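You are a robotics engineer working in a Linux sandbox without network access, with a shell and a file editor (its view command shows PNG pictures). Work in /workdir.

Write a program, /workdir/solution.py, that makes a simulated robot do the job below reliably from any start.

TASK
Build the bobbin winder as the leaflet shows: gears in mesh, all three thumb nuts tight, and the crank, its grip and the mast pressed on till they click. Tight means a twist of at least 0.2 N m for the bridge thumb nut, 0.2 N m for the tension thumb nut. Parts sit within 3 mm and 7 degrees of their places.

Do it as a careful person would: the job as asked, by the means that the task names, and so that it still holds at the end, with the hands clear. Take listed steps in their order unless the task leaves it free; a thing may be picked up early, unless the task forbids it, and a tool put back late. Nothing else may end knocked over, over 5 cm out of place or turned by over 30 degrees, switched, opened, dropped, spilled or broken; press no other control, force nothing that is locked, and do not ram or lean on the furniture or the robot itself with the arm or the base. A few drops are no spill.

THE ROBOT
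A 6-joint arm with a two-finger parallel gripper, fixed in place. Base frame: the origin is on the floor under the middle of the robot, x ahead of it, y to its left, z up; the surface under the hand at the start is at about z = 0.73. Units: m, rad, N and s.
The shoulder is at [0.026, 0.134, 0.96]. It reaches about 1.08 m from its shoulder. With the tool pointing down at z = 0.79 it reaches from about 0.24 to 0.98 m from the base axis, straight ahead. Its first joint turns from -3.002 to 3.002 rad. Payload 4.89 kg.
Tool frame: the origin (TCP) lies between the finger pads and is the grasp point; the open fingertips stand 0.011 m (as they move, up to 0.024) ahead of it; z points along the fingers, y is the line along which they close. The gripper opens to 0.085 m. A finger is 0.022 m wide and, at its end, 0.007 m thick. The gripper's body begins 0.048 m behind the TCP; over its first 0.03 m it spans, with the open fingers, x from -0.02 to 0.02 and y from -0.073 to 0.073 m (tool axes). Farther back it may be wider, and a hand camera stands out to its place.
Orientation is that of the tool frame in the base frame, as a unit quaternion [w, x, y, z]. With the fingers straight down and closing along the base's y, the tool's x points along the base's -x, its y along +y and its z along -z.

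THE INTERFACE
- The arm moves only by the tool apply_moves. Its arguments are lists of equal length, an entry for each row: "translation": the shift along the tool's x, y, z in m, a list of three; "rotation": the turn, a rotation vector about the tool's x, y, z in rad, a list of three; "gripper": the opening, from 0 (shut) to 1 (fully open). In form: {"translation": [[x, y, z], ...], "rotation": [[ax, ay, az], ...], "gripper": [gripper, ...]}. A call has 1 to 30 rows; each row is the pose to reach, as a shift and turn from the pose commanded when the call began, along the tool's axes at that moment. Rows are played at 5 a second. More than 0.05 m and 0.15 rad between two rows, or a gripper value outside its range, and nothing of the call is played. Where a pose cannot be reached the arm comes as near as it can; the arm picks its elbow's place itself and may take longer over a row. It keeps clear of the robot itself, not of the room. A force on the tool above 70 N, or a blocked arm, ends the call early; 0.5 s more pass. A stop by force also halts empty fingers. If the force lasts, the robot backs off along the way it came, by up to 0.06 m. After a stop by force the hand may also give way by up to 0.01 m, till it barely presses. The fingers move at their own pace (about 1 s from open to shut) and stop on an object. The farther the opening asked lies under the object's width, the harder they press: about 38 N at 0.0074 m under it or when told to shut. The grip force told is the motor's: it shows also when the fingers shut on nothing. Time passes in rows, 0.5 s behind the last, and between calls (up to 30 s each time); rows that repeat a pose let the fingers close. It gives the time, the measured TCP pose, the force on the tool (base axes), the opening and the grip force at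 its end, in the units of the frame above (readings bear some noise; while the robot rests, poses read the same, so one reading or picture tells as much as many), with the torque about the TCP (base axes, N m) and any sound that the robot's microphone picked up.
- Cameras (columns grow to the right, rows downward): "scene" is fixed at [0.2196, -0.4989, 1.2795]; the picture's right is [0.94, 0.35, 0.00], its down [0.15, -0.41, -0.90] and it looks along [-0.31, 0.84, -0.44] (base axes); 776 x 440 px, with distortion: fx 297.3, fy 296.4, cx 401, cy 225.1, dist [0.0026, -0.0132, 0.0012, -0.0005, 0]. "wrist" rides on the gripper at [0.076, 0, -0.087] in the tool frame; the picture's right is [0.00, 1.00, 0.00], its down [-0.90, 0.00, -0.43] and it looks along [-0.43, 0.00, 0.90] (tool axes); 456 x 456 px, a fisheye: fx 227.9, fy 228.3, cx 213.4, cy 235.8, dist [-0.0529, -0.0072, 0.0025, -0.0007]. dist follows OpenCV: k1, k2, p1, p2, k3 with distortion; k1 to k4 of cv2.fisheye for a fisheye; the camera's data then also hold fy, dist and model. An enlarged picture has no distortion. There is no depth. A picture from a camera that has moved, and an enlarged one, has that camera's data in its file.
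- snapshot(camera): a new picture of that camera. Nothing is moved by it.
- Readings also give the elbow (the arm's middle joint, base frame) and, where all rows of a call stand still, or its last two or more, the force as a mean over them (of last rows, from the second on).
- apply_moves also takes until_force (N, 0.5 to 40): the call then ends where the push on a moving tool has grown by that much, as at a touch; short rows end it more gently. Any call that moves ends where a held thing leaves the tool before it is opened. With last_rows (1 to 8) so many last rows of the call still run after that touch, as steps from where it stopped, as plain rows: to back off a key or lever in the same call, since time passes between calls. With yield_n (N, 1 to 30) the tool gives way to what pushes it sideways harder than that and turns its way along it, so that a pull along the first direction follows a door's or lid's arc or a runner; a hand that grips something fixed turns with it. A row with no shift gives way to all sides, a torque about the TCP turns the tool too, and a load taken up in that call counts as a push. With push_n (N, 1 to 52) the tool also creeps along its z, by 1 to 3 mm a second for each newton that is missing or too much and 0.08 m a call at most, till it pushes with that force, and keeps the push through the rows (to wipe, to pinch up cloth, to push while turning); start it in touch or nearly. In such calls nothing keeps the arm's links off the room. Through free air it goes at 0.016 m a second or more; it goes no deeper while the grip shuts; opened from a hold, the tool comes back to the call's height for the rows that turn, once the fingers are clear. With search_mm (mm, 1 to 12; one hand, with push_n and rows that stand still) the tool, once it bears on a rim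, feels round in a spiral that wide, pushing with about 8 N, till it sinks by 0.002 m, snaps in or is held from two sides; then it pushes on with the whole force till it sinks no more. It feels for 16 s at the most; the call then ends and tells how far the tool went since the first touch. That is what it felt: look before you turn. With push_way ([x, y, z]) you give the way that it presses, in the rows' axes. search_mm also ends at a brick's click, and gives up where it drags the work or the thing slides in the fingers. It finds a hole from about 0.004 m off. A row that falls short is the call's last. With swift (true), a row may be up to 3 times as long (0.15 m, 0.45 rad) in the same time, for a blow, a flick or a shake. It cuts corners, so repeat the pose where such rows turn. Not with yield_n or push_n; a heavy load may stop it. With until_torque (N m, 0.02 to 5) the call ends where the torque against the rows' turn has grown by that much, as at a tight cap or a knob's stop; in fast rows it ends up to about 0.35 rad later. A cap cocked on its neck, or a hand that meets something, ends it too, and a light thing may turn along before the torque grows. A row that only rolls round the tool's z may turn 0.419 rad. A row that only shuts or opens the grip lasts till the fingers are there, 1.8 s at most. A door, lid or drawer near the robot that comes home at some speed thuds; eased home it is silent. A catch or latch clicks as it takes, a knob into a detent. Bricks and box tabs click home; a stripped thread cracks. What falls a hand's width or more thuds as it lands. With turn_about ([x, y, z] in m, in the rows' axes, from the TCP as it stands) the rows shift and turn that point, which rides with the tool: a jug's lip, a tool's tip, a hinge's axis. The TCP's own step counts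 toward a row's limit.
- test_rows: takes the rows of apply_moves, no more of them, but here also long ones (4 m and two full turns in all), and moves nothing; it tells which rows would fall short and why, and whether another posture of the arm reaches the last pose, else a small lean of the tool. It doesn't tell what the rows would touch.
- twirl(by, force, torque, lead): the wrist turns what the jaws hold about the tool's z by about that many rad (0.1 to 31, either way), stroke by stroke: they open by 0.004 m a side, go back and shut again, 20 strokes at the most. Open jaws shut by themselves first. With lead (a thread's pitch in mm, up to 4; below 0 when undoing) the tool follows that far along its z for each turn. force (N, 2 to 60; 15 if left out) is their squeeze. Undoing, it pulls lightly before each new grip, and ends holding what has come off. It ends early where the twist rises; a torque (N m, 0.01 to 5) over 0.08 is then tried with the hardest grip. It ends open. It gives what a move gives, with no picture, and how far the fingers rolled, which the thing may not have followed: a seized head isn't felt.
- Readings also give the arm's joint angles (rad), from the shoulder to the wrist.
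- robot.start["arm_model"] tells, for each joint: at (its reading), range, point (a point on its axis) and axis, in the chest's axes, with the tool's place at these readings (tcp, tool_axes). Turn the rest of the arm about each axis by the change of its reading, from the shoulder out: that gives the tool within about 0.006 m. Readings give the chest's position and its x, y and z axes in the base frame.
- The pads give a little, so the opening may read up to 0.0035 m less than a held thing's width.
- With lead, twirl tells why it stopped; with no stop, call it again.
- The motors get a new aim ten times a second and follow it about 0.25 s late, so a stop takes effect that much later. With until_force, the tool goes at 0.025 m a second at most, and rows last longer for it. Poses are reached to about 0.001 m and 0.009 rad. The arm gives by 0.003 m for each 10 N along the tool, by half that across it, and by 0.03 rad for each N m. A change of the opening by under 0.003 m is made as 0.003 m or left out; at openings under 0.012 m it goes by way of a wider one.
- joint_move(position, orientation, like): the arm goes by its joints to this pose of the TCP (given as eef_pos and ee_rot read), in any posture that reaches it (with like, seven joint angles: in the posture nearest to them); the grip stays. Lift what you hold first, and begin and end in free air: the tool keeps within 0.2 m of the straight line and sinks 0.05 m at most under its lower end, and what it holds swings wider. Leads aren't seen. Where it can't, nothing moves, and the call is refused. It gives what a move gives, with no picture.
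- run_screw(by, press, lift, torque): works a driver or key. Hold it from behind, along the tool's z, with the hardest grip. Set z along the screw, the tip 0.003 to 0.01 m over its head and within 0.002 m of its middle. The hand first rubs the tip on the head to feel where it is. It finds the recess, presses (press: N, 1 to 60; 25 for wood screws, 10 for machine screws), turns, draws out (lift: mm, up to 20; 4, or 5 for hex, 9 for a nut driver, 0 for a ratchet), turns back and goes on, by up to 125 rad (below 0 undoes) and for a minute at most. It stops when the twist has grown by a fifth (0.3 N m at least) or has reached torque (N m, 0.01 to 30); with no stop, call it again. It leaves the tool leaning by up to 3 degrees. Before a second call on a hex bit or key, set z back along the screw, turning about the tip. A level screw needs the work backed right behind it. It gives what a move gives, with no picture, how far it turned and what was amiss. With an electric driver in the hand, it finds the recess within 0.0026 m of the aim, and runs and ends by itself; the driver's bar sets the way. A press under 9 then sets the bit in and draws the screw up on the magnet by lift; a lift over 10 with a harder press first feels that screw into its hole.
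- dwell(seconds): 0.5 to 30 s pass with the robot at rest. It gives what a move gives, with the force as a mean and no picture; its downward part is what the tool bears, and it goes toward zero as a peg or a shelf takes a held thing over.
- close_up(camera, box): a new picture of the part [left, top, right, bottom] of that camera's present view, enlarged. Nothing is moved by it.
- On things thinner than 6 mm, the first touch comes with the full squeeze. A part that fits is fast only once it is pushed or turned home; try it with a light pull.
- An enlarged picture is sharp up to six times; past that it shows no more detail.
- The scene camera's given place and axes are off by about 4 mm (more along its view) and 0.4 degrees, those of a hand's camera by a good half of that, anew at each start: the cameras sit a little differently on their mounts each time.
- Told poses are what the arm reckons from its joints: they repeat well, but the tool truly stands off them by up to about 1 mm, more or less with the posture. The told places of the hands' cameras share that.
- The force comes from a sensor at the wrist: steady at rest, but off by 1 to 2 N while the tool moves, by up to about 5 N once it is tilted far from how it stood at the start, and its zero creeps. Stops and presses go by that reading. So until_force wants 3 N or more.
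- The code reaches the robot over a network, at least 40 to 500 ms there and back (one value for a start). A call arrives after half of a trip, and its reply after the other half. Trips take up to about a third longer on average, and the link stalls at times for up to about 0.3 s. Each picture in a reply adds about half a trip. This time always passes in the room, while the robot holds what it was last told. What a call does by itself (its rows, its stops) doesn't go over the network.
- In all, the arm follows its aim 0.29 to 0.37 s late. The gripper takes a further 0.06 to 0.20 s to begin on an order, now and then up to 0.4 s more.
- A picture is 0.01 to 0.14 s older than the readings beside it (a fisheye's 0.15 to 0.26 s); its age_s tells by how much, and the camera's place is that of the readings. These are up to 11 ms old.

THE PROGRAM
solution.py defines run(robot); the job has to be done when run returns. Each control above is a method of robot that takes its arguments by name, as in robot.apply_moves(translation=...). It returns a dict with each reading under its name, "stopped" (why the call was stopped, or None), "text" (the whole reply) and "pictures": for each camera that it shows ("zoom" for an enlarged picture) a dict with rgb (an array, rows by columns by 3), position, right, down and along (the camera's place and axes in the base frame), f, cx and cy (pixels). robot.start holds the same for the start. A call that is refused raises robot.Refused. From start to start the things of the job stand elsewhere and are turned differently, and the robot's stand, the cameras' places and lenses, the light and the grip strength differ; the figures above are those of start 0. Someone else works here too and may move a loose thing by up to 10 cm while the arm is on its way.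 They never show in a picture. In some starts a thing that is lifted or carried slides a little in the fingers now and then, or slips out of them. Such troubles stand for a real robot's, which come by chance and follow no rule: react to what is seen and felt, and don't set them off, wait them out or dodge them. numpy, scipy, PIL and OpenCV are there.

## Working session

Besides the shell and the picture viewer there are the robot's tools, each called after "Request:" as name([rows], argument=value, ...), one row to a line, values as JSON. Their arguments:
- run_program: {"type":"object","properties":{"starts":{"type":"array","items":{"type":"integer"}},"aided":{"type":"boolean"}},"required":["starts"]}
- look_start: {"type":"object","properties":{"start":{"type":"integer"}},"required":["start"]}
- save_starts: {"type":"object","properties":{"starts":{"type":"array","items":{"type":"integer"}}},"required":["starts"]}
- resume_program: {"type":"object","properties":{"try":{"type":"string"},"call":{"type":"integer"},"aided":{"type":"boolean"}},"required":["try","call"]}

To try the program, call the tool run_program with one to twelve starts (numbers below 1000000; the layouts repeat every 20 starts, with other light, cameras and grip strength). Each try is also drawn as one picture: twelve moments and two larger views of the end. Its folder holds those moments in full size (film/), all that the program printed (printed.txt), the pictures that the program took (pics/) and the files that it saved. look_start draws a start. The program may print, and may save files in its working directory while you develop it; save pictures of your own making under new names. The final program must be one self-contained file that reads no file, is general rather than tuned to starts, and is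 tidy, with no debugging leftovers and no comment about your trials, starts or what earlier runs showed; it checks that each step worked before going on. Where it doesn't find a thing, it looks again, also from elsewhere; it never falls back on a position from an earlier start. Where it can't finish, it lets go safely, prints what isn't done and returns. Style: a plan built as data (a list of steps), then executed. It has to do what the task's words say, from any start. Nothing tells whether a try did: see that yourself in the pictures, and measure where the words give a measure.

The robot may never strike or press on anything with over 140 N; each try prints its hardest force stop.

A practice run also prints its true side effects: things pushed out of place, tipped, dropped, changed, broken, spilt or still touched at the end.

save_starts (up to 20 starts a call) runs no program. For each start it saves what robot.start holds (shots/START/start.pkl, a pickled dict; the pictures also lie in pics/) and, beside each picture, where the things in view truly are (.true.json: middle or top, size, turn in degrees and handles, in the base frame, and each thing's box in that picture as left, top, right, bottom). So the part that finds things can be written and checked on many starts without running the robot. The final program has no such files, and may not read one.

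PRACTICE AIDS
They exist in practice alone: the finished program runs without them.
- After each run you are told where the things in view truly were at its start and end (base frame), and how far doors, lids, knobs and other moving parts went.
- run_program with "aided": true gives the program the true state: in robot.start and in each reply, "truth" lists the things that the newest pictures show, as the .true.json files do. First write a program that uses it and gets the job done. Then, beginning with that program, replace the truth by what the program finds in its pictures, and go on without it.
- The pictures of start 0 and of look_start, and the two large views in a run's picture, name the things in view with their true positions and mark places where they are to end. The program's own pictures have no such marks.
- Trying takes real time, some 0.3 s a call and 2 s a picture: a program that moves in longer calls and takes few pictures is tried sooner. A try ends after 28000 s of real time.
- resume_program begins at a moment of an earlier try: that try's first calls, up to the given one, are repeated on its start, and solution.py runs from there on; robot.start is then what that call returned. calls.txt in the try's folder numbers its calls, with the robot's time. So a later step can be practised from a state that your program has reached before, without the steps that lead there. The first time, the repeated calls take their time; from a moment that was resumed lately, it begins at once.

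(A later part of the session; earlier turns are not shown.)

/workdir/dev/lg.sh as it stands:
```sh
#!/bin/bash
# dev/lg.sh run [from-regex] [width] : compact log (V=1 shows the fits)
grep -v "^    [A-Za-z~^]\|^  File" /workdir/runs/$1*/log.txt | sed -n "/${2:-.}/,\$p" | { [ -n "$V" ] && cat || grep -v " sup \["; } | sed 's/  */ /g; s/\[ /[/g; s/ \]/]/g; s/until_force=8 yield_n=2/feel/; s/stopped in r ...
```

Request:
run_program(starts=[20,21,22,24,25,26])

```text
start 20: the program ran to its end; ended at 877 s after 237 calls; force stops 0; side effects: bw knob is still touched; picture: runs/022_start20/film.png
truly, at the start (base frame, m): winder base middle [0.403, 0.361, 0.765], turned 82.0 degrees; large gear middle [0.733, 0.154, 0.762], turned -16.0 degrees; middle gear middle [0.571, 0.105, 0.748], turned -119.0 degrees; spindle gear middle [0.664, 0.103, 0.755], turned -45.0 degrees; bridge spacer middle [0.531, 0.23, 0.737], turned -24.0 degrees; bridge spacer middle [0.444, 0.146, 0.737], turned -52.0 degrees; gear bridge middle [0.564, 0.186, 0.748], turned 45.0 degrees; bare steel bobbin middle [0.203, 0.564, 0.743], turned -44.0 degrees; tension disc middle [0.153, 0.52, 0.747], turned -46.0 degrees; tension disc middle [0.203, 0.468, 0.747], turned -46.0 degrees; tension felt middle [0.102, 0.571, 0.747], turned -46.0 degrees; tension spring middle [0.082, 0.479, 0.744], turned 119.0 degrees; cone holder middle [0.159, 0.61, 0.753], turned -46.0 degrees; small thread cone middle [0.339, 0.746, 0.769], turned 59.0 degrees; bridge thumb nut middle [0.649, 0.017, 0.744], turned 13.0 degrees; bridge thumb nut middle [0.243, 0.514, 0.744], turned -94.0 degrees
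truly, at the end (base frame, m): winder base middle [0.403, 0.36, 0.765], turned 82.0 degrees; large gear middle [0.413, 0.432, 0.772], turned -8.0 degrees; middle gear middle [0.405, 0.378, 0.758], turned -119.0 degrees; spindle gear middle [0.401, 0.348, 0.765], turned -6.0 degrees; gear bridge middle [0.408, 0.401, 0.763], turned 82.0 degrees; bare steel bobbin middle [0.203, 0.564, 0.743], turned -44.0 degrees; tension disc middle [0.153, 0.52, 0.747], turned -46.0 degrees; tension disc middle [0.203, 0.468, 0.747], turned -46.0 degrees; tension felt middle [0.102, 0.571, 0.747], turned -46.0 degrees; tension spring middle [0.082, 0.479, 0.744], turned 119.0 degrees; cone holder middle [0.159, 0.61, 0.753], turned -46.0 degrees; small thread cone middle [0.339, 0.746, 0.769], turned 59.0 degrees; bridge thumb nut middle [0.396, 0.315, 0.773], turned 42.0 degrees; bridge thumb nut middle [0.421, 0.487, 0.773], turned -133.0 degrees; winder crank middle [0.415, 0.449, 0.8], turned 82.0 degrees; crank grip middle [0.604, -0.018, 1.093], turned 130.0 degrees
right spacer: row 1 steps farther than a row can; nothing moved
crank grip: there is no free spot for the crank grip
crank grip: there is no free spot for the crank grip
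crank grip: there is no free spot for the crank grip

start 21: the program ran to its end; ended at 974 s after 300 calls; force stops 0; side effects: bw knob is still touched; picture: runs/022_start21/film.png
truly, at the start (base frame, m): winder base middle [0.452, 0.395, 0.765], turned 59.0 degrees; large gear middle [0.755, 0.259, 0.762], turned 117.0 degrees; middle gear middle [0.657, 0.244, 0.748], turned -48.0 degrees; spindle gear middle [0.698, 0.207, 0.755], turned 19.0 degrees; bridge spacer middle [0.542, 0.168, 0.744], turned -115.0 degrees; bridge spacer middle [0.642, 0.169, 0.744], turned -48.0 degrees; gear bridge middle [0.604, 0.285, 0.748], turned 42.0 degrees; bare steel bobbin middle [0.223, 0.84, 0.736], turned -95.0 degrees; tension disc middle [0.196, 0.627, 0.747], turned -45.0 degrees; tension disc middle [0.247, 0.576, 0.747], turned -45.0 degrees; tension felt middle [0.145, 0.678, 0.747], turned -45.0 degrees; tension spring middle [0.279, 0.606, 0.744], turned 149.0 degrees; cone holder middle [0.202, 0.718, 0.753], turned -45.0 degrees; small thread cone middle [0.312, 0.755, 0.776], turned -141.0 degrees; bridge thumb nut middle [0.723, 0.145, 0.744], turned 59.0 degrees; bridge thumb nut middle [0.313, 0.642, 0.744], turned -170.0 degrees
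truly, at the end (base frame, m): winder base middle [0.452, 0.394, 0.765], turned 59.0 degrees; large gear middle [0.489, 0.456, 0.772], turned 149.0 degrees; middle gear middle [0.462, 0.41, 0.758], turned -60.0 degrees; spindle gear middle [0.446, 0.384, 0.765], turned 25.0 degrees; gear bridge middle [0.474, 0.43, 0.763], turned 59.0 degrees; bare steel bobbin middle [0.223, 0.84, 0.736], turned -95.0 degrees; tension disc middle [0.196, 0.627, 0.747], turned -45.0 degrees; tension disc middle [0.247, 0.576, 0.747], turned -45.0 degrees; tension felt middle [0.145, 0.678, 0.747], turned -45.0 degrees; tension spring middle [0.279, 0.606, 0.744], turned 149.0 degrees; cone holder middle [0.202, 0.718, 0.753], turned -45.0 degrees; small thread cone middle [0.312, 0.755, 0.776], turned -141.0 degrees; bridge thumb nut middle [0.517, 0.505, 0.773], turned 82.0 degrees; bridge thumb nut middle [0.429, 0.355, 0.773], turned 148.0 degrees; winder crank middle [0.498, 0.472, 0.8], turned 59.0 degrees; crank grip middle [0.658, 0.119, 1.093], turned 80.0 degrees
bridge: the part slipped out of the fingers
bridge: the bridge is not down in its place
right thumb nut: the part slipped out of the fingers
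crank grip: there is no free spot for the crank grip

start 22: the program ran to its end; ended at 1313 s after 548 calls; force stops 0; side effects: none; picture: runs/022_start22/film.png
truly, at the start (base frame, m): winder base middle [0.436, 0.374, 0.765], turned 74.0 degrees; large gear middle [0.724, 0.219, 0.762], turned -43.0 degrees; middle gear middle [0.639, 0.117, 0.748], turned -112.0 degrees; spindle gear middle [0.695, 0.098, 0.755], turned -126.0 degrees; bridge spacer middle [0.571, 0.277, 0.737], turned -145.0 degrees; bridge spacer middle [0.53, 0.112, 0.744], turned 169.0 degrees; gear bridge middle [0.605, 0.215, 0.748], turned 47.0 degrees; bare steel bobbin middle [0.263, 0.557, 0.743], turned 87.0 degrees; tension disc middle [0.196, 0.556, 0.747], turned -45.0 degrees; tension disc middle [0.247, 0.506, 0.747], turned -45.0 degrees; tension felt middle [0.145, 0.607, 0.747], turned -45.0 degrees; tension spring middle [0.291, 0.631, 0.744], turned 35.0 degrees; cone holder middle [0.202, 0.647, 0.753], turned -45.0 degrees; small thread cone middle [0.431, 0.714, 0.769], turned 29.0 degrees; bridge thumb nut middle [0.814, 0.181, 0.744], turned 32.0 degrees; bridge thumb nut middle [0.188, 0.719, 0.74], turned 75.0 degrees
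truly, at the end (base frame, m): winder base middle [0.436, 0.374, 0.765], turned 74.0 degrees; large gear middle [0.455, 0.444, 0.772], turned -16.0 degrees; middle gear middle [0.441, 0.392, 0.758], turned -104.0 degrees; spindle gear middle [0.433, 0.363, 0.765], turned -113.0 degrees; gear bridge middle [0.447, 0.414, 0.763], turned 74.0 degrees; bare steel bobbin middle [0.263, 0.557, 0.743], turned 87.0 degrees; tension disc middle [0.448, 0.268, 0.767], turned -79.0 degrees; tension spring middle [0.292, 0.63, 0.744], turned 35.0 degrees; cone holder middle [0.202, 0.647, 0.753], turned -45.0 degrees; small thread cone middle [0.431, 0.714, 0.769], turned 29.0 degrees; bridge thumb nut middle [0.423, 0.33, 0.773], turned 107.0 degrees; winder crank middle [0.46, 0.462, 0.8], turned 75.0 degrees; tension thumb nut middle [0.098, 0.56, 0.744], turned -45.0 degrees; thread mast middle [0.335, 0.638, 0.798], turned -45.0 degrees; tension parts tray middle [0.23, 0.59, 0.74], turned -45.0 degrees; pillow fabric middle [0.171, 0.91, 0.753], its own corners [[0.162, 1.033, 0.744], [0.043, 0.908, 0.739], [0.163, 0.782, 0.739], [0.302, 0.93, 0.747]], 27% lying open
bridge: the bridge is not down in its place
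crank grip: the fingers met something on their way to the crank grip
spring: the fingers met something on their way to the spring
spring: the fingers met something on their way to the spring

start 24: the program ran to its end; ended at 406 s after 203 calls; force stops 0; side effects: none; picture: runs/022_start24/film.png
truly, at the start (base frame, m): winder base middle [0.42, 0.494, 0.765], turned 31.0 degrees; large gear middle [0.781, 0.358, 0.762], turned 134.0 degrees; middle gear middle [0.67, 0.268, 0.748], turned -59.0 degrees; spindle gear middle [0.768, 0.248, 0.755], turned 75.0 degrees; bridge spacer middle [0.552, 0.324, 0.737], turned 143.0 degrees; bridge spacer middle [0.624, 0.384, 0.737], turned 32.0 degrees; gear bridge middle [0.659, 0.339, 0.748], turned 43.0 degrees; bare steel bobbin middle [0.221, 0.617, 0.743], turned -110.0 degrees; tension disc middle [0.231, 0.663, 0.747], turned -45.0 degrees; tension disc middle [0.282, 0.612, 0.747], turned -45.0 degrees; tension felt middle [0.18, 0.713, 0.747], turned -45.0 degrees; tension spring middle [0.195, 0.569, 0.744], turned -97.0 degrees; cone holder middle [0.237, 0.753, 0.753], turned -45.0 degrees; small thread cone middle [0.42, 0.802, 0.769], turned -61.0 degrees; bridge thumb nut middle [0.737, 0.184, 0.744], turned -47.0 degrees; bridge thumb nut middle [0.147, 0.58, 0.74], turned -168.0 degrees
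truly, at the end (base frame, m): winder base middle [0.42, 0.494, 0.765], turned 31.0 degrees; large gear middle [0.481, 0.531, 0.772], turned 121.0 degrees; middle gear middle [0.435, 0.503, 0.758], turned -69.0 degrees; spindle gear middle [0.41, 0.488, 0.765], turned 92.0 degrees; bridge spacer middle [0.381, 0.47, 0.753], turned -145.0 degrees; bridge spacer middle [0.529, 0.56, 0.753], turned -88.0 degrees; gear bridge middle [0.634, 0.359, 0.744], turned 42.0 degrees; bare steel bobbin middle [0.221, 0.617, 0.743], turned -110.0 degrees; tension disc middle [0.231, 0.663, 0.747], turned -45.0 degrees; tension disc middle [0.282, 0.612, 0.747], turned -45.0 degrees; tension felt middle [0.18, 0.713, 0.747], turned -45.0 degrees; tension spring middle [0.195, 0.569, 0.744], turned -97.0 degrees; cone holder middle [0.237, 0.753, 0.753], turned -45.0 degrees; small thread cone middle [0.42, 0.802, 0.769], turned -61.0 degrees; bridge thumb nut middle [0.737, 0.184, 0.744], turned -47.0 degrees; bridge thumb nut middle [0.147, 0.58, 0.74], turned -168.0 degrees
bridge: the part slipped out of the fingers
bridge: row 1 steps farther than a row can; nothing moved
bridge: the fingers cannot get at the bridge
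bridge: the fingers cannot get at the bridge

start 25: the program ran to its end; ended at 879 s after 233 calls; force stops 0; side effects: bw knob is still touched; picture: runs/022_start25/film.png
truly, at the start (base frame, m): winder base middle [0.538, 0.358, 0.765], turned -129.0 degrees; large gear middle [0.825, 0.232, 0.762], turned -48.0 degrees; middle gear middle [0.753, 0.168, 0.748], turned 68.0 degrees; spindle gear middle [0.893, 0.175, 0.755], turned -171.0 degrees; bridge spacer middle [0.602, 0.226, 0.737], turned 27.0 degrees; bridge spacer middle [0.69, 0.164, 0.744], turned -81.0 degrees; gear bridge middle [0.694, 0.232, 0.748], turned 42.0 degrees; bare steel bobbin middle [0.327, 0.585, 0.743], turned -158.0 degrees; tension disc middle [0.267, 0.556, 0.747], turned -45.0 degrees; tension disc middle [0.317, 0.506, 0.747], turned -45.0 degrees; tension felt middle [0.216, 0.607, 0.747], turned -45.0 degrees; tension spring middle [0.34, 0.752, 0.744], turned 68.0 degrees; cone holder middle [0.272, 0.647, 0.753], turned -45.0 degrees; small thread cone middle [0.419, 0.73, 0.769], turned -112.0 degrees; bridge thumb nut middle [0.773, 0.098, 0.744], turned -51.0 degrees; bridge thumb nut middle [0.27, 0.458, 0.744], turned -45.0 degrees
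truly, at the end (base frame, m): winder base middle [0.538, 0.358, 0.765], turned -129.0 degrees; large gear middle [0.493, 0.302, 0.772], turned -38.0 degrees; middle gear middle [0.526, 0.344, 0.758], turned 52.0 degrees; spindle gear middle [0.545, 0.367, 0.765], turned -160.0 degrees; gear bridge middle [0.512, 0.326, 0.763], turned -129.0 degrees; bare steel bobbin middle [0.327, 0.585, 0.743], turned -158.0 degrees; tension disc middle [0.267, 0.556, 0.747], turned -45.0 degrees; tension disc middle [0.317, 0.506, 0.747], turned -45.0 degrees; tension felt middle [0.216, 0.607, 0.747], turned -45.0 degrees; tension spring middle [0.34, 0.752, 0.744], turned 68.0 degrees; cone holder middle [0.272, 0.647, 0.753], turned -45.0 degrees; small thread cone middle [0.419, 0.73, 0.769], turned -112.0 degrees; bridge thumb nut middle [0.566, 0.394, 0.773], turned -60.0 degrees; bridge thumb nut middle [0.458, 0.258, 0.773], turned -80.0 degrees; winder crank middle [0.482, 0.288, 0.8], turned -128.0 degrees; crank grip middle [0.824, 0.119, 1.093], turned 138.0 degrees
crank grip: there is no free spot for the crank grip
crank grip: there is no free spot for the crank grip
crank grip: there is no free spot for the crank grip
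crank grip: there is no free spot for the crank grip

start 26: the program ran to its end; ended at 876 s after 231 calls; force stops 0; side effects: bw knob is still touched; picture: runs/022_start26/film.png
truly, at the start (base frame, m): winder base middle [0.404, 0.399, 0.765], turned -151.0 degrees; large gear middle [0.707, 0.277, 0.762], turned -47.0 degrees; middle gear middle [0.629, 0.235, 0.748], turned -47.0 degrees; spindle gear middle [0.691, 0.196, 0.755], turned 143.0 degrees; bridge spacer middle [0.59, 0.21, 0.744], turned 46.0 degrees; bridge spacer middle [0.599, 0.166, 0.744], turned -3.0 degrees; gear bridge middle [0.575, 0.275, 0.748], turned 43.0 degrees; bare steel bobbin middle [0.264, 0.647, 0.743], turned -50.0 degrees; tension disc middle [0.161, 0.592, 0.747], turned -45.0 degrees; tension disc middle [0.211, 0.541, 0.747], turned -45.0 degrees; tension felt middle [0.11, 0.643, 0.747], turned -45.0 degrees; tension spring middle [0.156, 0.536, 0.744], turned 111.0 degrees; cone holder middle [0.166, 0.682, 0.753], turned -45.0 degrees; small thread cone middle [0.348, 0.733, 0.769], turned 85.0 degrees; bridge thumb nut middle [0.674, 0.13, 0.744], turned -170.0 degrees; bridge thumb nut middle [0.223, 0.617, 0.744], turned -139.0 degrees
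truly, at the end (base frame, m): winder base middle [0.404, 0.399, 0.765], turned -151.0 degrees; large gear middle [0.341, 0.364, 0.772], turned -61.0 degrees; middle gear middle [0.388, 0.39, 0.758], turned -48.0 degrees; spindle gear middle [0.414, 0.405, 0.765], turned 141.0 degrees; gear bridge middle [0.368, 0.379, 0.763], turned -151.0 degrees; bare steel bobbin middle [0.264, 0.647, 0.743], turned -50.0 degrees; tension disc middle [0.161, 0.592, 0.747], turned -45.0 degrees; tension disc middle [0.211, 0.541, 0.747], turned -45.0 degrees; tension felt middle [0.11, 0.643, 0.747], turned -45.0 degrees; tension spring middle [0.156, 0.536, 0.744], turned 111.0 degrees; cone holder middle [0.166, 0.682, 0.753], turned -45.0 degrees; small thread cone middle [0.348, 0.733, 0.769], turned 85.0 degrees; bridge thumb nut middle [0.444, 0.421, 0.773], turned -124.0 degrees; bridge thumb nut middle [0.292, 0.337, 0.773], turned 165.0 degrees; winder crank middle [0.326, 0.355, 0.8], turned -151.0 degrees; crank grip middle [0.773, 0.212, 1.094], turned -70.0 degrees
crank grip: there is no free spot for the crank grip
crank grip: there is no free spot for the crank grip
crank grip: there is no free spot for the crank grip
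crank grip: there is no free spot for the crank grip
```

```bash
cd /workdir; dev/lg.sh 022_start20 | head -110 | cut -c1-170
```

```text
rough base [402.9 365.25 746.] yaw 81.8 tilt 0.0
mount [-1.37 -2.46 -0.1] [-1.31 0.55 -0.8] base [402.85 363.09 746.] yaw 81.9 tilt 0.0
stock bridge 0.81; cone holder 0.90; thread mast 0.72; thread cone 0.73; middle gear 0.85; large gear 0.68; crank 0.71; bobbin 0.94; spindle gear 0.75; tension disc 0.82;
== spindle gear #42 t=53.6 real 74
 grasp [663.72 102.68 737.] yaw 15.0 tilt 0.1 sc 0.75 cost 0.09 gap 24 pitch 0 roll 0.84 [0. 0. 35.46]
 measured True [663.71 102.79 737.] yaw 15.0 tilt 0.0 sc 0.78
 #48 t 85.8 z 772.7 gap 14.1 gf 41.8 F [0.1 -0.2 0.4] Tz 0.01 
 held [-0.01 -0.13 35.76] tilt 0.3 yaw -149.9 sc 0.66
 held [-0.04 -0.07 35.76] tilt 0.3 yaw -150.0 sc 0.69
 #54 feel t 99.2 z 782.9 gap 14.1 gf 42.1 F [-0.5 -0.2 1.1] Tz 0.01 STOP: touch 
 left 0.64 side [0.24 -0.54]
 #55 t 101.0 z 782.9 gap 24.0 gf 0.1 F [-0.7 -0.1 0.] Tz 0.01 
 height 0.42 yaw -30.0
== large gear #57 t=103.1 real 106
 grasp [732.39 154.72 737.] yaw 74.5 tilt 0.2 sc 0.68 cost 0.07 gap 31 pitch 0 roll 1.28 [0. 0. 36.76]
 measured True [732.41 154.68 737.] yaw 74.5 tilt 0.0 sc 0.69
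 #63 t 117.0 z 773.4 gap 19.8 gf 41.5 F [-0.5 0.2 0.3] Tz 0.01 
 held [0.55 -0.11 36.34] tilt 0.2 yaw -179.5 sc 0.65
 held [0.55 -0.11 36.34] tilt 0.2 yaw -179.5 sc 0.65
 #69 feel t 131.5 z 783.4 gap 19.8 gf 41.8 F [-0.1 -0.1 1.] Tz 0.0 STOP: touch 
 left 0.55 side [-0.04 -0.76]
 #70 t 133.1 z 783.4 gap 30.7 gf 0.0 F [-0.5 -0.4 0.2] Tz 0.01 
 height 0.55 yaw -0.1
== middle gear #72 t=135.0 real 132
 grasp [570.48 105.63 737.] yaw -8.9 tilt 0.1 sc 0.85 cost 0.08 gap 25 pitch 0 roll 1.36 [0. 0. 36.45]
 measured True [570.46 105.66 737.] yaw -8.9 tilt 0.0 sc 0.91
 #78 t 147.1 z 774.2 gap 14.7 gf 41.5 F [-0.5 -0.1 0.4] Tz 0.01 
 held [0.62 -0.02 36.75] tilt 0.4 yaw -95.8 sc 0.73
 held [0.63 0. 36.75] tilt 0.4 yaw -95.8 sc 0.76
 #84 feel t 160.9 z 784.0 gap 14.7 gf 41.6 F [-0.4 -0.4 1.1] Tz 0.0 STOP: touch 
 left 0.75 side [0.2 -0.5]
 #85 t 162.7 z 784.0 gap 25.0 gf 0.1 F [0.1 0. 0.3] Tz 0.01 
 height 0.59 yaw -89.8
== left spacer #87 t=164.4 real 156
 grasp [443.58 146.7 730.] yaw -3.7 tilt 0.1 sc 0.41 cost 1.21 gap 26 pitch 0 roll 2.32 [0. 0. 27.92]
 measured True [443.64 146.78 730.] yaw -3.7 tilt 0.0 sc 0.91
 #93 t 179.5 z 758.2 gap 16.0 gf 40.4 F [-0.1 -0.3 0.7] Tz 0.01 
 held [-0.3 -0.03 28.36] tilt 0.2 yaw -41.2 sc 0.96
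 held [-0.33 -0.03 28.36] tilt 0.2 yaw -41.2 sc 0.81
 #99 feel t 193.8 z 776.1 gap 15.7 gf 40.4 F [-0.5 -0.4 0.3] Tz 0.01 
 #100 feel t 195.3 z 774.2 gap 15.7 gf 40.4 F [-1.1 -0.2 6.] Tz 0.02 
 left -0.16 side [0.45 -0.7]
 #101 t 197.7 z 774.2 gap 25.6 gf 0.0 F [0. 0.1 0.6] Tz 0.01 
 height -0.24 yaw -135.0
== right spacer #103 t=199.4 real 186
 grasp [528.61 231.25 732.09] yaw -3.8 tilt 10.9 sc 0.52 cost 1.76 gap 26 pitch 0 roll 2.21 [5. -0. 27.92]
 measured True [530.91 229.99 730.] yaw -4.3 tilt 0.0 sc 0.86
SAID right spacer: row 1 steps farther than a row can; nothing moved
== right spacer #108 t=210.8 real 193
 grasp [530.99 230.1 730.] yaw -4.3 tilt 0.0 sc 0.86 cost 1.47 gap 26 pitch 0 roll 2.15 [5. 0. 27.92]
 measured True [531.01 230.1 730.] yaw -4.3 tilt 0.0 sc 0.93
 #114 t 223.3 z 758.0 gap 14.7 gf 42.4 F [-0.6 -0.1 1.] Tz 0.0 
 held [5.17 0.01 27.79] tilt 0.4 yaw -40.8 sc 0.77
 held [5.19 -0.02 27.79] tilt 0.4 yaw -40.8 sc 0.83
 #120 feel t 238.2 z 775.4 gap 14.7 gf 41.2 F [-0.5 -0.1 0.1] Tz 0.01 
 #121 feel t 239.8 z 773.7 gap 14.7 gf 41.7 F [-0.9 -0.2 1.6] Tz 0.0 STOP: touch 
 left -0.11 side [-0.14 -0.63]
 #122 t 241.6 z 773.7 gap 25.9 gf 0.1 F [-0.5 -0.1 0.5] Tz 0.0 
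 height 0.79 yaw -135.0
== bridge #124 t=243.3 real 222
 grasp [563.6 185.94 744.98] yaw 44.9 tilt 0.3 sc 0.81 cost 1.01 gap 44 pitch 0 roll 0.68 [0. 0. 21.81]
 measured True [563.4 185.95 744.95] yaw 44.9 tilt 0.0 sc 0.77
 #130 t 257.2 z 766.4 gap 33.9 gf 42.1 F [-0.4 0.4 0.7] Tz 0.01 
 held [0.16 -0.3 21.48] tilt 0.1 yaw 180.0 sc 0.67
 held [0.08 -0.29 21.5] tilt 0.0 yaw 180.0 sc 0.65
 #136 feel t 271.5 z 783.3 gap 33.9 gf 42.5 F [-0.1 -0.3 -0.5] Tz 0.01 
 #137 feel t 273.1 z 781.4 gap 33.9 gf 41.9 F [-0.3 0.5 4.7] Tz -0.08 
 left -0.10 side [0.7 -0.64]
 #138 t 275.1 z 781.4 gap 44.2 gf 0.0 F [-0.1 0.2 0.3] Tz 0.0 
 height -0.08 yaw 0.2
== left thumb nut #140 t=276.8 real 251
 grasp [649.04 17.25 737.] yaw 1.7 tilt 0.1 sc 0.66 cost 0.77 gap 36 pitch 0 roll 0.99 [0. 0. 29.47]
 measured True [649.07 17.24 737.] yaw 1.5 tilt 0.0 sc 0.64
 #146 t 290.2 z 766.8 gap 25.9 gf 41.9 F [-0.1 0.1 0.5] Tz 0.0 
 held [-0.21 -0.06 29.9] tilt 0.1 yaw -136.9 sc 0.56
 held [-0.22 0.03 29.9] tilt 0.1 yaw -136.9 sc 0.55
 #152 feel t 302.7 z 801.9 gap 25.9 gf 41.9 F [-0.3 -0.3 0.6] Tz 0.0 STOP: touch 
 left 6.00 side [-0.19 -0.75]
 #153 t 304.2 z 801.8 gap 35.5 gf 0.1 F [0. -0.4 0.9] Tz -0.01 
 height 5.78 yaw -45.6
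 #157 twirl  t 374.9 z 800.0 gap 38.7 gf 0.2 F [-0.3 -0.2 0.7] Tz 0.0 fingers rolled: 19.373|strokes: 7
 #159 twirl  t 439.7 z 798.6 gap 38.7 gf 0.1 F [0.1 0.2 1.] Tz 0.0 fingers rolled: 15.708|strokes: 6
 #161 twirl  t 474.1 z 797.1 gap 59.2 gf 0.1 F [0. 0.1 0.4] Tz 0.01 STOP: TWIST fingers rolled: 2.147|strokes: 3
 #162 t 475.9 z 797.1 gap 36.5 gf 0.0 F [0. 0. 0.8] Tz 0.01 
 height 0.11 yaw -45.7
== right thumb nut #164 t=477.6 real 475
 grasp [242.26 514.29 737.] yaw 14.6 tilt 0.2 sc 0.62 cost 0.30 gap 36 pitch 0 roll -2.03 [0. 0. 29.47]
 measured True [242.35 514.23 737.] yaw 18.7 tilt 0.0 sc 0.62
 #170 t 489.0 z 766.8 gap 25.6 gf 41.4 F [-0.3 -0.2 1.2] Tz 0.0 
 held [0.36 -0.08 29.74] tilt 0.2 yaw 102.5 sc 0.53
 held [0.39 -0.1 29.74] tilt 0.2 yaw 99.6 sc 0.52
 #176 feel t 499.6 z 801.9 gap 25.6 gf 42.0 F [-0.3 -0.1 1.1] Tz -0.01 STOP: touch 
 left 6.16 side [-0.23 -0.22]
 #177 t 501.1 z 801.9 gap 36.5 gf 0.1 F [-0.1 0.1 1.] Tz 0.0 
 height 6.15 yaw -75.0
 #181 twirl  t 569.4 z 801.8 gap 38.4 gf 0.0 F [-0.1 -0.1 0.6] Tz -0.02 fingers rolled: 16.406|strokes: 6
 #183 twirl  t 633.9 z 798.6 gap 38.4 gf 0.1 F [0.4 0.5 0.9] Tz -0.01 fingers rolled: 15.708|strokes: 6
 #185 twirl  t 673.1 z 797.7 gap 38.4 gf 0.1 F [-0.1 0.1 1.2] Tz -0.01 STOP: TWIST fingers rolled: 5.323|strokes: 4
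 #186 t 674.5 z 797.7 gap 35.2 gf 0.0 F [-0.2 -0.1 1.] Tz -0.01 
 height -0.37 yaw -75.0
== crank #188 t=676.2 real 725
 host [69.62 -0.2 0.5] yaw -0.1 tilt 0.0
 grasp [521.36 69.85 737.18] yaw -45.0 tilt 0.8 sc 0.71 cost 0.75 gap 34 pitch 0 roll -0.63 [4. 0. 27.59]
 measured True [521.43 69.67 737.] yaw -45.1 tilt 0.0 sc 0.75
 #197 t 693.5 z 764.7 gap 24.0 gf 41.9 F [-0.1 0.5 1.] Tz -0.01 
 held [4.09 0.08 27.68] tilt 0.3 yaw -179.6 sc 0.66
 held [4.06 -0.1 27.68] tilt 0.4 yaw -179.7 sc 0.69
 #203 feel t 706.0 z 816.0 gap 24.0 gf 41.9 F [0.3 0.3 2.5] Tz -0.01 STOP: touch 
 left 1.79 side [0.44 -0.51]
 #204 t 707.6 z 816.0 gap 34.6 gf 0.1 F [-0.3 0.2 1.2] Tz -0.01 
```

```bash
cd /workdir && dev/lg.sh 022_start20 '== crank #' | sed -n 12,30p | cut -c1-170; echo; dev/lg.sh 022_start22 '== bridge #' | grep -v twirl | cut -c1-170 | head -150
```

```text
 #208 t 713.3 z 834.1 gap 0.0 gf 30.3 F [-0.3 0.1 1.2] Tz 0.0 
 #209 until_force=4 t 716.1 z 825.0 gap 0.0 gf 31.6 F [-0.1 0.2 1.9] Tz 0.0 STOP: touch 
 #210 push_n=50 t 719.1 z 823.1 gap 0.0 gf 31.7 F [-6.7 -4.7 50.4] Tz -0.01 heard: snap
 #211 t 720.4 z 823.7 gap 0.0 gf 32.1 F [-0.9 0.2 6.4] Tz -0.01 
 #213 t 724.5 z 854.7 gap 44.5 gf 0.2 F [-0.2 0. 0.6] Tz -0.02 
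 height 0.50 yaw -0.1
== crank grip #214 t=724.5 real 771
 host [70.08 0.25 40.5] yaw 0.0 tilt 0.0
 grasp [593.35 -26.9 744.49] yaw -53.0 tilt 90.5 sc 0.30 cost 6.66 gap 32 pitch 90 roll 0.98 [17. 0. 20.7]
 measured True [593.47 -26.78 747.4] yaw -60.0 tilt 91.8 sc 0.49
 #223 t 744.4 z 767.9 gap 21.8 gf 41.9 F [-0.6 0.2 0.8] Tz 0.0 
 held [17.35 -0.2 20.88] tilt 90.0 yaw -90.5 sc 0.49
 set down
SAID crank grip: there is no free spot for the crank grip
 set down
SAID crank grip: there is no free spot for the crank grip
 set down
SAID crank grip: there is no free spot for the crank grip
 set down

== bridge #119 t=239.3 real 214
 grasp [603.47 216.02 744.96] yaw 46.9 tilt 0.4 sc 0.82 cost 1.00 gap 44 pitch 0 roll 0.67 [0. 0. 21.81]
 measured True [603.62 215.83 744.95] yaw 46.9 tilt 0.0 sc 0.74
 #125 t 253.2 z 766.6 gap 34.0 gf 37.7 F [-0.5 -0.2 0.] Tz 0.05 
 held [0.33 -0.24 21.49] tilt 0.1 yaw -179.7 sc 0.68
 held [0.5 -0.26 21.54] tilt 0.1 yaw -179.7 sc 0.62
 #131 feel t 267.8 z 787.5 gap 34.0 gf 38.0 F [-0.6 -0.1 0.9] Tz -0.01 STOP: touch 
 #132 push_n=5 t 271.7 z 787.4 gap 34.0 gf 37.9 F [-1.5 -1.4 4.6] Tz -0.01 
 #134 push_n=20 t 277.0 z 787.3 gap 34.0 gf 38.2 F [-5.2 -3.7 19.8] Tz 0.27 
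 left 5.76 side [1.03 -0.11]
 #136 t 280.2 z 786.3 gap 44.0 gf 0.1 F [-0.4 0.3 0.1] Tz 0.02 
SAID bridge: the bridge is not down in its place
== bridge #146 t=301.7 real 271
 grasp [446.5 415.03 765.54] yaw 74.8 tilt 0.1 sc 0.70 cost 1.27 gap 44 pitch 0 roll -2.42 [0. 0. 21.81]
 measured True [446.51 414.87 764.55] yaw 74.7 tilt 0.2 sc 0.83
 #152 t 313.9 z 786.0 gap 34.0 gf 38.1 F [-0.7 -0.4 0.3] Tz 0.04 
 held [-0.53 -0.46 21.47] tilt 0.4 yaw -0.1 sc 0.47
 held [-0.23 -0.39 21.47] tilt 0.5 yaw -0.0 sc 0.61
 #158 feel t 326.7 z 783.6 gap 34.0 gf 37.6 F [-0.7 0.2 -1.] Tz 0.04 
 #159 feel t 328.3 z 780.3 gap 34.0 gf 38.1 F [-0.5 0.2 1.6] Tz 0.04 
 left -1.17 side [0.99 -0.14]
 #160 t 329.9 z 779.3 gap 44.0 gf 0.0 F [-0.5 0.2 -0.3] Tz 0.04 
 height -0.75 yaw -0.1
== left thumb nut #162 t=331.6 real 299
 grasp [813.19 182.05 737.] yaw -24.4 tilt 0.1 sc 0.58 cost 0.59 gap 36 pitch 0 roll -0.85 [0. 0. 29.47]
 measured True [813.08 182.1 737.] yaw -16.5 tilt 0.0 sc 0.62
 #168 t 346.5 z 767.2 gap 25.5 gf 37.7 F [-0.4 -0.2 0.2] Tz 0.03 
 held [-0.28 0. 30.21] tilt 0.2 yaw 157.1 sc 0.56
 held [-0.21 0.02 30.2] tilt 0.2 yaw 155.1 sc 0.57
 #174 feel t 359.2 z 802.1 gap 25.5 gf 37.7 F [-0.8 -0.1 0.4] Tz 0.03 STOP: touch 
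 left 5.90 side [-0.58 -0.32]
 #175 t 361.0 z 802.1 gap 36.5 gf 0.1 F [-0.6 0.3 -0.1] Tz 0.04 
 height 5.64 yaw -0.0
 #184 t 532.9 z 796.7 gap 35.2 gf 0.1 F [-0.4 0.8 0.] Tz 0.03 
 height -0.88 yaw -0.3
== right thumb nut #186 t=534.7 real 534
 grasp [189.77 716.66 735.61] yaw 7.3 tilt 31.9 sc 0.48 cost 2.44 gap 36 pitch 24 roll 1.08 [4.07 0. 28.6]
 measured True [189.51 716.9 733.53] yaw 5.9 tilt 30.3 sc 0.48
 #192 t 552.5 z 761.5 gap 26.0 gf 37.5 F [0. 0.6 0.2] Tz 0.01 
 held [4.73 0.09 28.69] tilt 24.3 yaw -50.4 sc 0.55
 set down
 #196 until_force=4 t 562.0 z 757.9 gap 26.0 gf 37.7 F [-0.1 -0.1 -0.2] Tz 0.03 STOP: touch 
 #197 t 563.7 z 757.9 gap 35.5 gf 0.1 F [-0.2 0.3 -0.2] Tz 0.05 
 grasp [135.11 716.26 730.] yaw -0.0 tilt 0.0 sc 0.45 cost 0.29 gap 36 pitch 0 roll 0.82 [0. 0. 29.47]
 measured True [135.16 716. 730.] yaw 0.1 tilt 0.0 sc 0.59
 #204 t 577.9 z 759.7 gap 25.3 gf 37.6 F [-0.5 -0.1 0.6] Tz 0.03 
 held [0.44 0.12 29.62] tilt 0.3 yaw -60.8 sc 0.51
 held [0.53 0.04 29.62] tilt 0.3 yaw -62.3 sc 0.56
 #210 feel t 591.3 z 801.4 gap 25.3 gf 37.7 F [0.3 0.8 0.6] Tz 0.04 STOP: touch 
 left 5.78 side [0.06 -0.42]
 #211 t 592.9 z 801.5 gap 36.5 gf 0.1 F [-0.2 0.2 -0.2] Tz 0.02 
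 height 5.40 yaw -120.0
 #220 t 755.5 z 796.7 gap 35.2 gf 0.1 F [0.1 0.5 -0.2] Tz 0.02 
 height -0.11 yaw -120.0
== crank #222 t=757.2 real 795
 host [70.3 -0.23 0.5] yaw -0.1 tilt 0.0
 grasp [565.75 98.32 737.08] yaw -43.0 tilt 0.5 sc 0.65 cost 0.71 gap 34 pitch 0 roll -0.67 [4. 0. 27.59]
 measured True [565.78 98.31 736.99] yaw -43.1 tilt 0.0 sc 0.86
 #231 t 774.9 z 765.1 gap 24.0 gf 37.3 F [0.1 0.4 0.9] Tz 0.03 
 held [4.07 0.05 27.65] tilt 0.2 yaw 179.9 sc 0.68
 held [4.03 0. 27.66] tilt 0.3 yaw 180.0 sc 0.72
 #237 feel t 787.7 z 816.2 gap 24.0 gf 38.1 F [-0.2 0.5 1.1] Tz 0.02 STOP: touch 
 left 2.02 side [0.49 -1.04]
 #238 t 789.4 z 816.2 gap 34.5 gf 0.0 F [-0.1 0.6 0.7] Tz 0.03 
 height 1.27 yaw 0.3
 #242 t 795.3 z 834.5 gap 0.0 gf 26.9 F [0. -0.3 0.5] Tz 0.03 
 #243 until_force=4 t 798.2 z 825.0 gap 0.0 gf 28.2 F [-0.5 -0.1 0.7] Tz 0.04 STOP: touch 
 #244 push_n=50 t 801.2 z 823.2 gap 0.0 gf 28.1 F [-10.4 -6.7 51.1] Tz 0.03 heard: snap
 #245 t 802.6 z 823.6 gap 0.0 gf 27.9 F [-2.1 -0.5 5.9] Tz 0.03 
 #247 t 806.7 z 854.0 gap 43.5 gf 0.0 F [0.3 0. -0.4] Tz 0.02 
 height -0.48 yaw 0.3
== crank grip #248 t=806.7 real 846
 host [70.3 0.16 40.5] yaw 0.3 tilt 0.0
stock cone holder 0.91; thread mast 0.74; thread cone 0.62; tension disc 0.84; tension disc 0.82; spring 0.75; bobbin 0.71; felt 0.64; brass thumb nut 0.53 [9]
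stock cone holder 0.91; thread mast 0.74; thread cone 0.62; tension disc 0.84; tension disc 0.82; spring 0.75; bobbin 0.71; felt 0.64; brass thumb nut 0.53 [9]
stock cone holder 0.91; thread mast 0.74; thread cone 0.62; tension disc 0.84; tension disc 0.82; spring 0.75; bobbin 0.71; felt 0.64; brass thumb nut 0.53; crank grip 0.
 grasp [208.56 813.38 742.33] yaw 147.9 tilt 93.1 sc 0.16 cost 2.89 gap 32 pitch 60 roll 1.27 [-14.72 -0. 26.2]
 measured False [208.87 812.95 751.99] yaw 148.3 tilt 93.0 sc 0.19
 grasp [205.28 809.34 751.57] yaw 146.5 tilt 93.5 sc 0.19 cost 2.10 gap 32 pitch 60 roll 1.28 [-14.72 0. 26.2]
 measured False [205.31 809.19 753.68] yaw 146.5 tilt 93.5 sc 0.21
stock cone holder 0.91; thread mast 0.74; thread cone 0.62; tension disc 0.84; tension disc 0.82; spring 0.75; bobbin 0.71; felt 0.64; brass thumb nut 0.53 [9]
stock cone holder 0.91; thread mast 0.74; thread cone 0.62; tension disc 0.84; tension disc 0.82; spring 0.75; bobbin 0.71; felt 0.64; brass thumb nut 0.53 [9]
stock cone holder 0.91; thread mast 0.74; thread cone 0.62; tension disc 0.84; tension disc 0.82; spring 0.75; bobbin 0.71; felt 0.64; brass thumb nut 0.53; crank grip 0.
 grasp [212.49 817.47 742.28] yaw 148.3 tilt 93.1 sc 0.17 cost 2.91 gap 32 pitch 60 roll 1.27 [-14.72 -0. 26.2]
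 measured False [213.1 817.34 751.94] yaw 148.5 tilt 93.1 sc 0.20
 grasp [213.7 818.08 751.96] yaw 145.5 tilt 93.8 sc 0.20 cost 2.10 gap 32 pitch 60 roll 1.28 [-14.72 0. 26.2]
 measured False [213.79 818.03 753.54] yaw 145.3 tilt 93.8 sc 0.22
stock cone holder 0.91; thread mast 0.74; thread cone 0.62; tension disc 0.84; tension disc 0.82; spring 0.75; bobbin 0.71; felt 0.64; brass thumb nut 0.53 [9]
stock cone holder 0.91; thread mast 0.74; thread cone 0.62; tension disc 0.84; tension disc 0.82; spring 0.75; bobbin 0.71; felt 0.64; brass thumb nut 0.53 [9]
stock cone holder 0.91; thread mast 0.74; thread cone 0.62; tension disc 0.84; tension disc 0.82; spring 0.75; bobbin 0.71; felt 0.64; brass thumb nut 0.53 [9]
stock cone holder 0.91; thread mast 0.74; thread cone 0.62; tension disc 0.84; tension disc 0.82; spring 0.75; bobbin 0.71; felt 0.64; brass thumb nut 0.53 [9]
stock cone holder 0.91; thread mast 0.74; thread cone 0.62; tension disc 0.84; tension disc 0.82; spring 0.75; bobbin 0.71; felt 0.64; brass thumb nut 0.53 [9]
stock cone holder 0.91; thread mast 0.74; thread cone 0.62; tension disc 0.84; tension disc 0.82; spring 0.75; bobbin 0.71; felt 0.64; brass thumb nut 0.53 [9]
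stock cone holder 0.91; thread mast 0.74; thread cone 0.62; tension disc 0.84; tension disc 0.82; spring 0.75; bobbin 0.71; felt 0.64; brass thumb nut 0.53 [9]
stock cone holder 0.91; thread mast 0.74; thread cone 0.62; tension disc 0.84; tension disc 0.82; spring 0.75; bobbin 0.71; felt 0.64; brass thumb nut 0.53 [9]
stock cone holder 0.91; thread mast 0.74; thread cone 0.62; tension disc 0.84; tension disc 0.82; spring 0.75; bobbin 0.71; felt 0.64; brass thumb nut 0.53; crank grip 0.
 grasp [654.87 0.88 742.55] yaw -86.6 tilt 79.9 sc 0.46 cost 3.71 gap 32 pitch 60 roll 1.16 [-14.72 0. 27.7]
 measured True [654.82 0.99 745.9] yaw -74.1 tilt 83.2 sc 0.59
 #424 until_force=6 t 1020.6 z 767.8 gap 31.5 gf 0.1 F [-0.3 0.4 -0.4] Tz 0.0 STOP: touch 
SAID crank grip: the fingers met something on their way to the crank grip
== crank grip #425 t=1022.4 real 1063
 host [70.48 -0.05 40.5] yaw 0.3 tilt 0.0
 grasp [654.64 0.8 743.1] yaw -77.4 tilt 80.1 sc 0.59 cost 3.50 gap 32 pitch 60 roll 1.16 [-14.72 0. 26.2]
 measured True [654.87 0.64 745.98] yaw -70.1 tilt 83.1 sc 0.54
 #434 t 1042.4 z 764.1 gap 20.8 gf 34.6 F [-0.1 -0.2 0.7] Tz 0.03 
 held [-17.44 -2.55 25.86] tilt 60.2 yaw -27.6 sc 0.12
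 set down
 #438 until_force=4 t 1054.0 z 763.2 gap 20.8 gf 35.3 F [0.4 0.3 1.1] Tz -0.01 STOP: touch 
 #439 t 1055.5 z 763.2 gap 31.5 gf 0.1 F [0.4 0.3 0.9] Tz -0.01 
 grasp [640.45 41.68 737.] yaw -90.0 tilt 0.0 sc 0.45 cost 0.09 gap 32 pitch 0 roll 1.47 [0. 0. 34.7]
 measured True [640.46 41.61 737.] yaw -90.0 tilt 0.0 sc 0.55
 #446 t 1069.8 z 772.5 gap 21.3 gf 37.3 F [0.6 0.6 1.2] Tz 0.04 
 held [0.23 -0.12 35.53] tilt 0.1 yaw -16.7 sc 0.64
 held [0.16 -0.11 35.53] tilt 0.1 yaw -18.7 sc 0.61
 #452 feel t 1083.3 z 835.4 gap 21.3 gf 37.8 F [0. 1.4 6.] Tz 0.04 
 left -0.63 side [0.71 0.08]
 #453 t 1085.5 z 835.7 gap 32.0 gf 0.0 F [-0.3 -0.1 0.4] Tz 0.03 
 height 1.53 yaw -120.3
 #457 t 1091.1 z 862.4 gap 0.0 gf 30.4 F [0. 0.4 0.9] Tz 0.04 
 #458 until_force=4 t 1094.4 z 851.5 gap 0.0 gf 30.3 F [-0.4 0.3 1.7] Tz 0.03 STOP: touch 
 #459 push_n=50 t 1097.3 z 849.4 gap 0.0 gf 28.4 F [-7.6 -4.8 50.4] Tz 0.01 heard: snap
 #460 t 1098.7 z 850.0 gap 0.0 gf 28.0 F [0. -0.3 10.1] Tz 0.03 
 #462 t 1102.4 z 863.5 gap 41.5 gf 0.1 F [-0.1 0.5 -0.2] Tz 0.01 
 height -0.29 yaw -119.1
== felt #463 t=1102.4 real 1143
 grasp [144.03 607.02 745.] yaw 8.1 tilt 0.1 sc 0.64 cost 0.26 gap 36 pitch 0 roll 0.62 [0. 0. 22.97]
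 measured True [144.14 606.97 744.99] yaw 8.2 tilt 0.0 sc 0.69
 #469 t 1116.8 z 767.5 gap 25.3 gf 36.2 F [0. 0.4 0.7] Tz 0.03 
 held [0.24 -0. 22.66] tilt 0.3 yaw -83.1 sc 0.65
 held [0.3 0.03 22.56] tilt 0.4 yaw -83.2 sc 0.68
 #475 feel t 1132.7 z 787.2 gap 25.3 gf 36.3 F [0.2 0.6 -0.2] Tz 0.03 
 #476 feel t 1135.4 z 778.6 gap 25.3 gf 36.3 F [-0.2 0.5 0.8] Tz 0.04 STOP: touch 
 left 0.04 side [0.06 -0.37]
 #477 t 1137.2 z 778.6 gap 36.0 gf 0.1 F [-0.3 0.4 0.4] Tz 0.05 
 height -0.51 yaw -105.0
== lower disc #479 t=1138.9 real 1179
 grasp [194.72 556.05 745.] yaw -0.9 tilt 0.0 sc 0.84 cost 0.18 gap 38 pitch 0 roll -0.05 [0. 0. 22.83]
 measured True [194.81 556.01 745.] yaw -2.3 tilt 0.0 sc 0.88
 #485 t 1153.2 z 767.5 gap 27.2 gf 38.0 F [-0.3 0.7 0.4] Tz 0.03 
 held [-0.36 -0.04 22.6] tilt 0.1 yaw -118.8 sc 0.65
 held [-0.28 -0.02 22.5] tilt 0.1 yaw -118.8 sc 0.64
 #491 feel t 1168.8 z 787.2 gap 27.2 gf 37.7 F [0. 0.6 0.7] Tz 0.03 
 #492 feel t 1170.9 z 782.6 gap 26.7 gf 37.5 F [0.4 0.1 1.4] Tz 0.04 STOP: touch 
 left 0.10 side [-0.04 -0.26]
 #493 t 1172.5 z 782.6 gap 38.0 gf 0.1 F [0.5 0.7 -0.1] Tz 0.05 
 height -0.18 yaw -120.0
== upper disc #495 t=1174.2 real 1213
 grasp [245.81 505.61 745.] yaw 2.2 tilt 0.0 sc 0.82 cost 0.33 gap 38 pitch 0 roll -1.23 [0. 0. 22.83]
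 measured True [245.69 505.52 744.99] yaw 1.1 tilt 0.0 sc 0.83
 #501 t 1187.7 z 767.3 gap 27.5 gf 37.6 F [-0.3 0.4 0.5] Tz 0.03 
```

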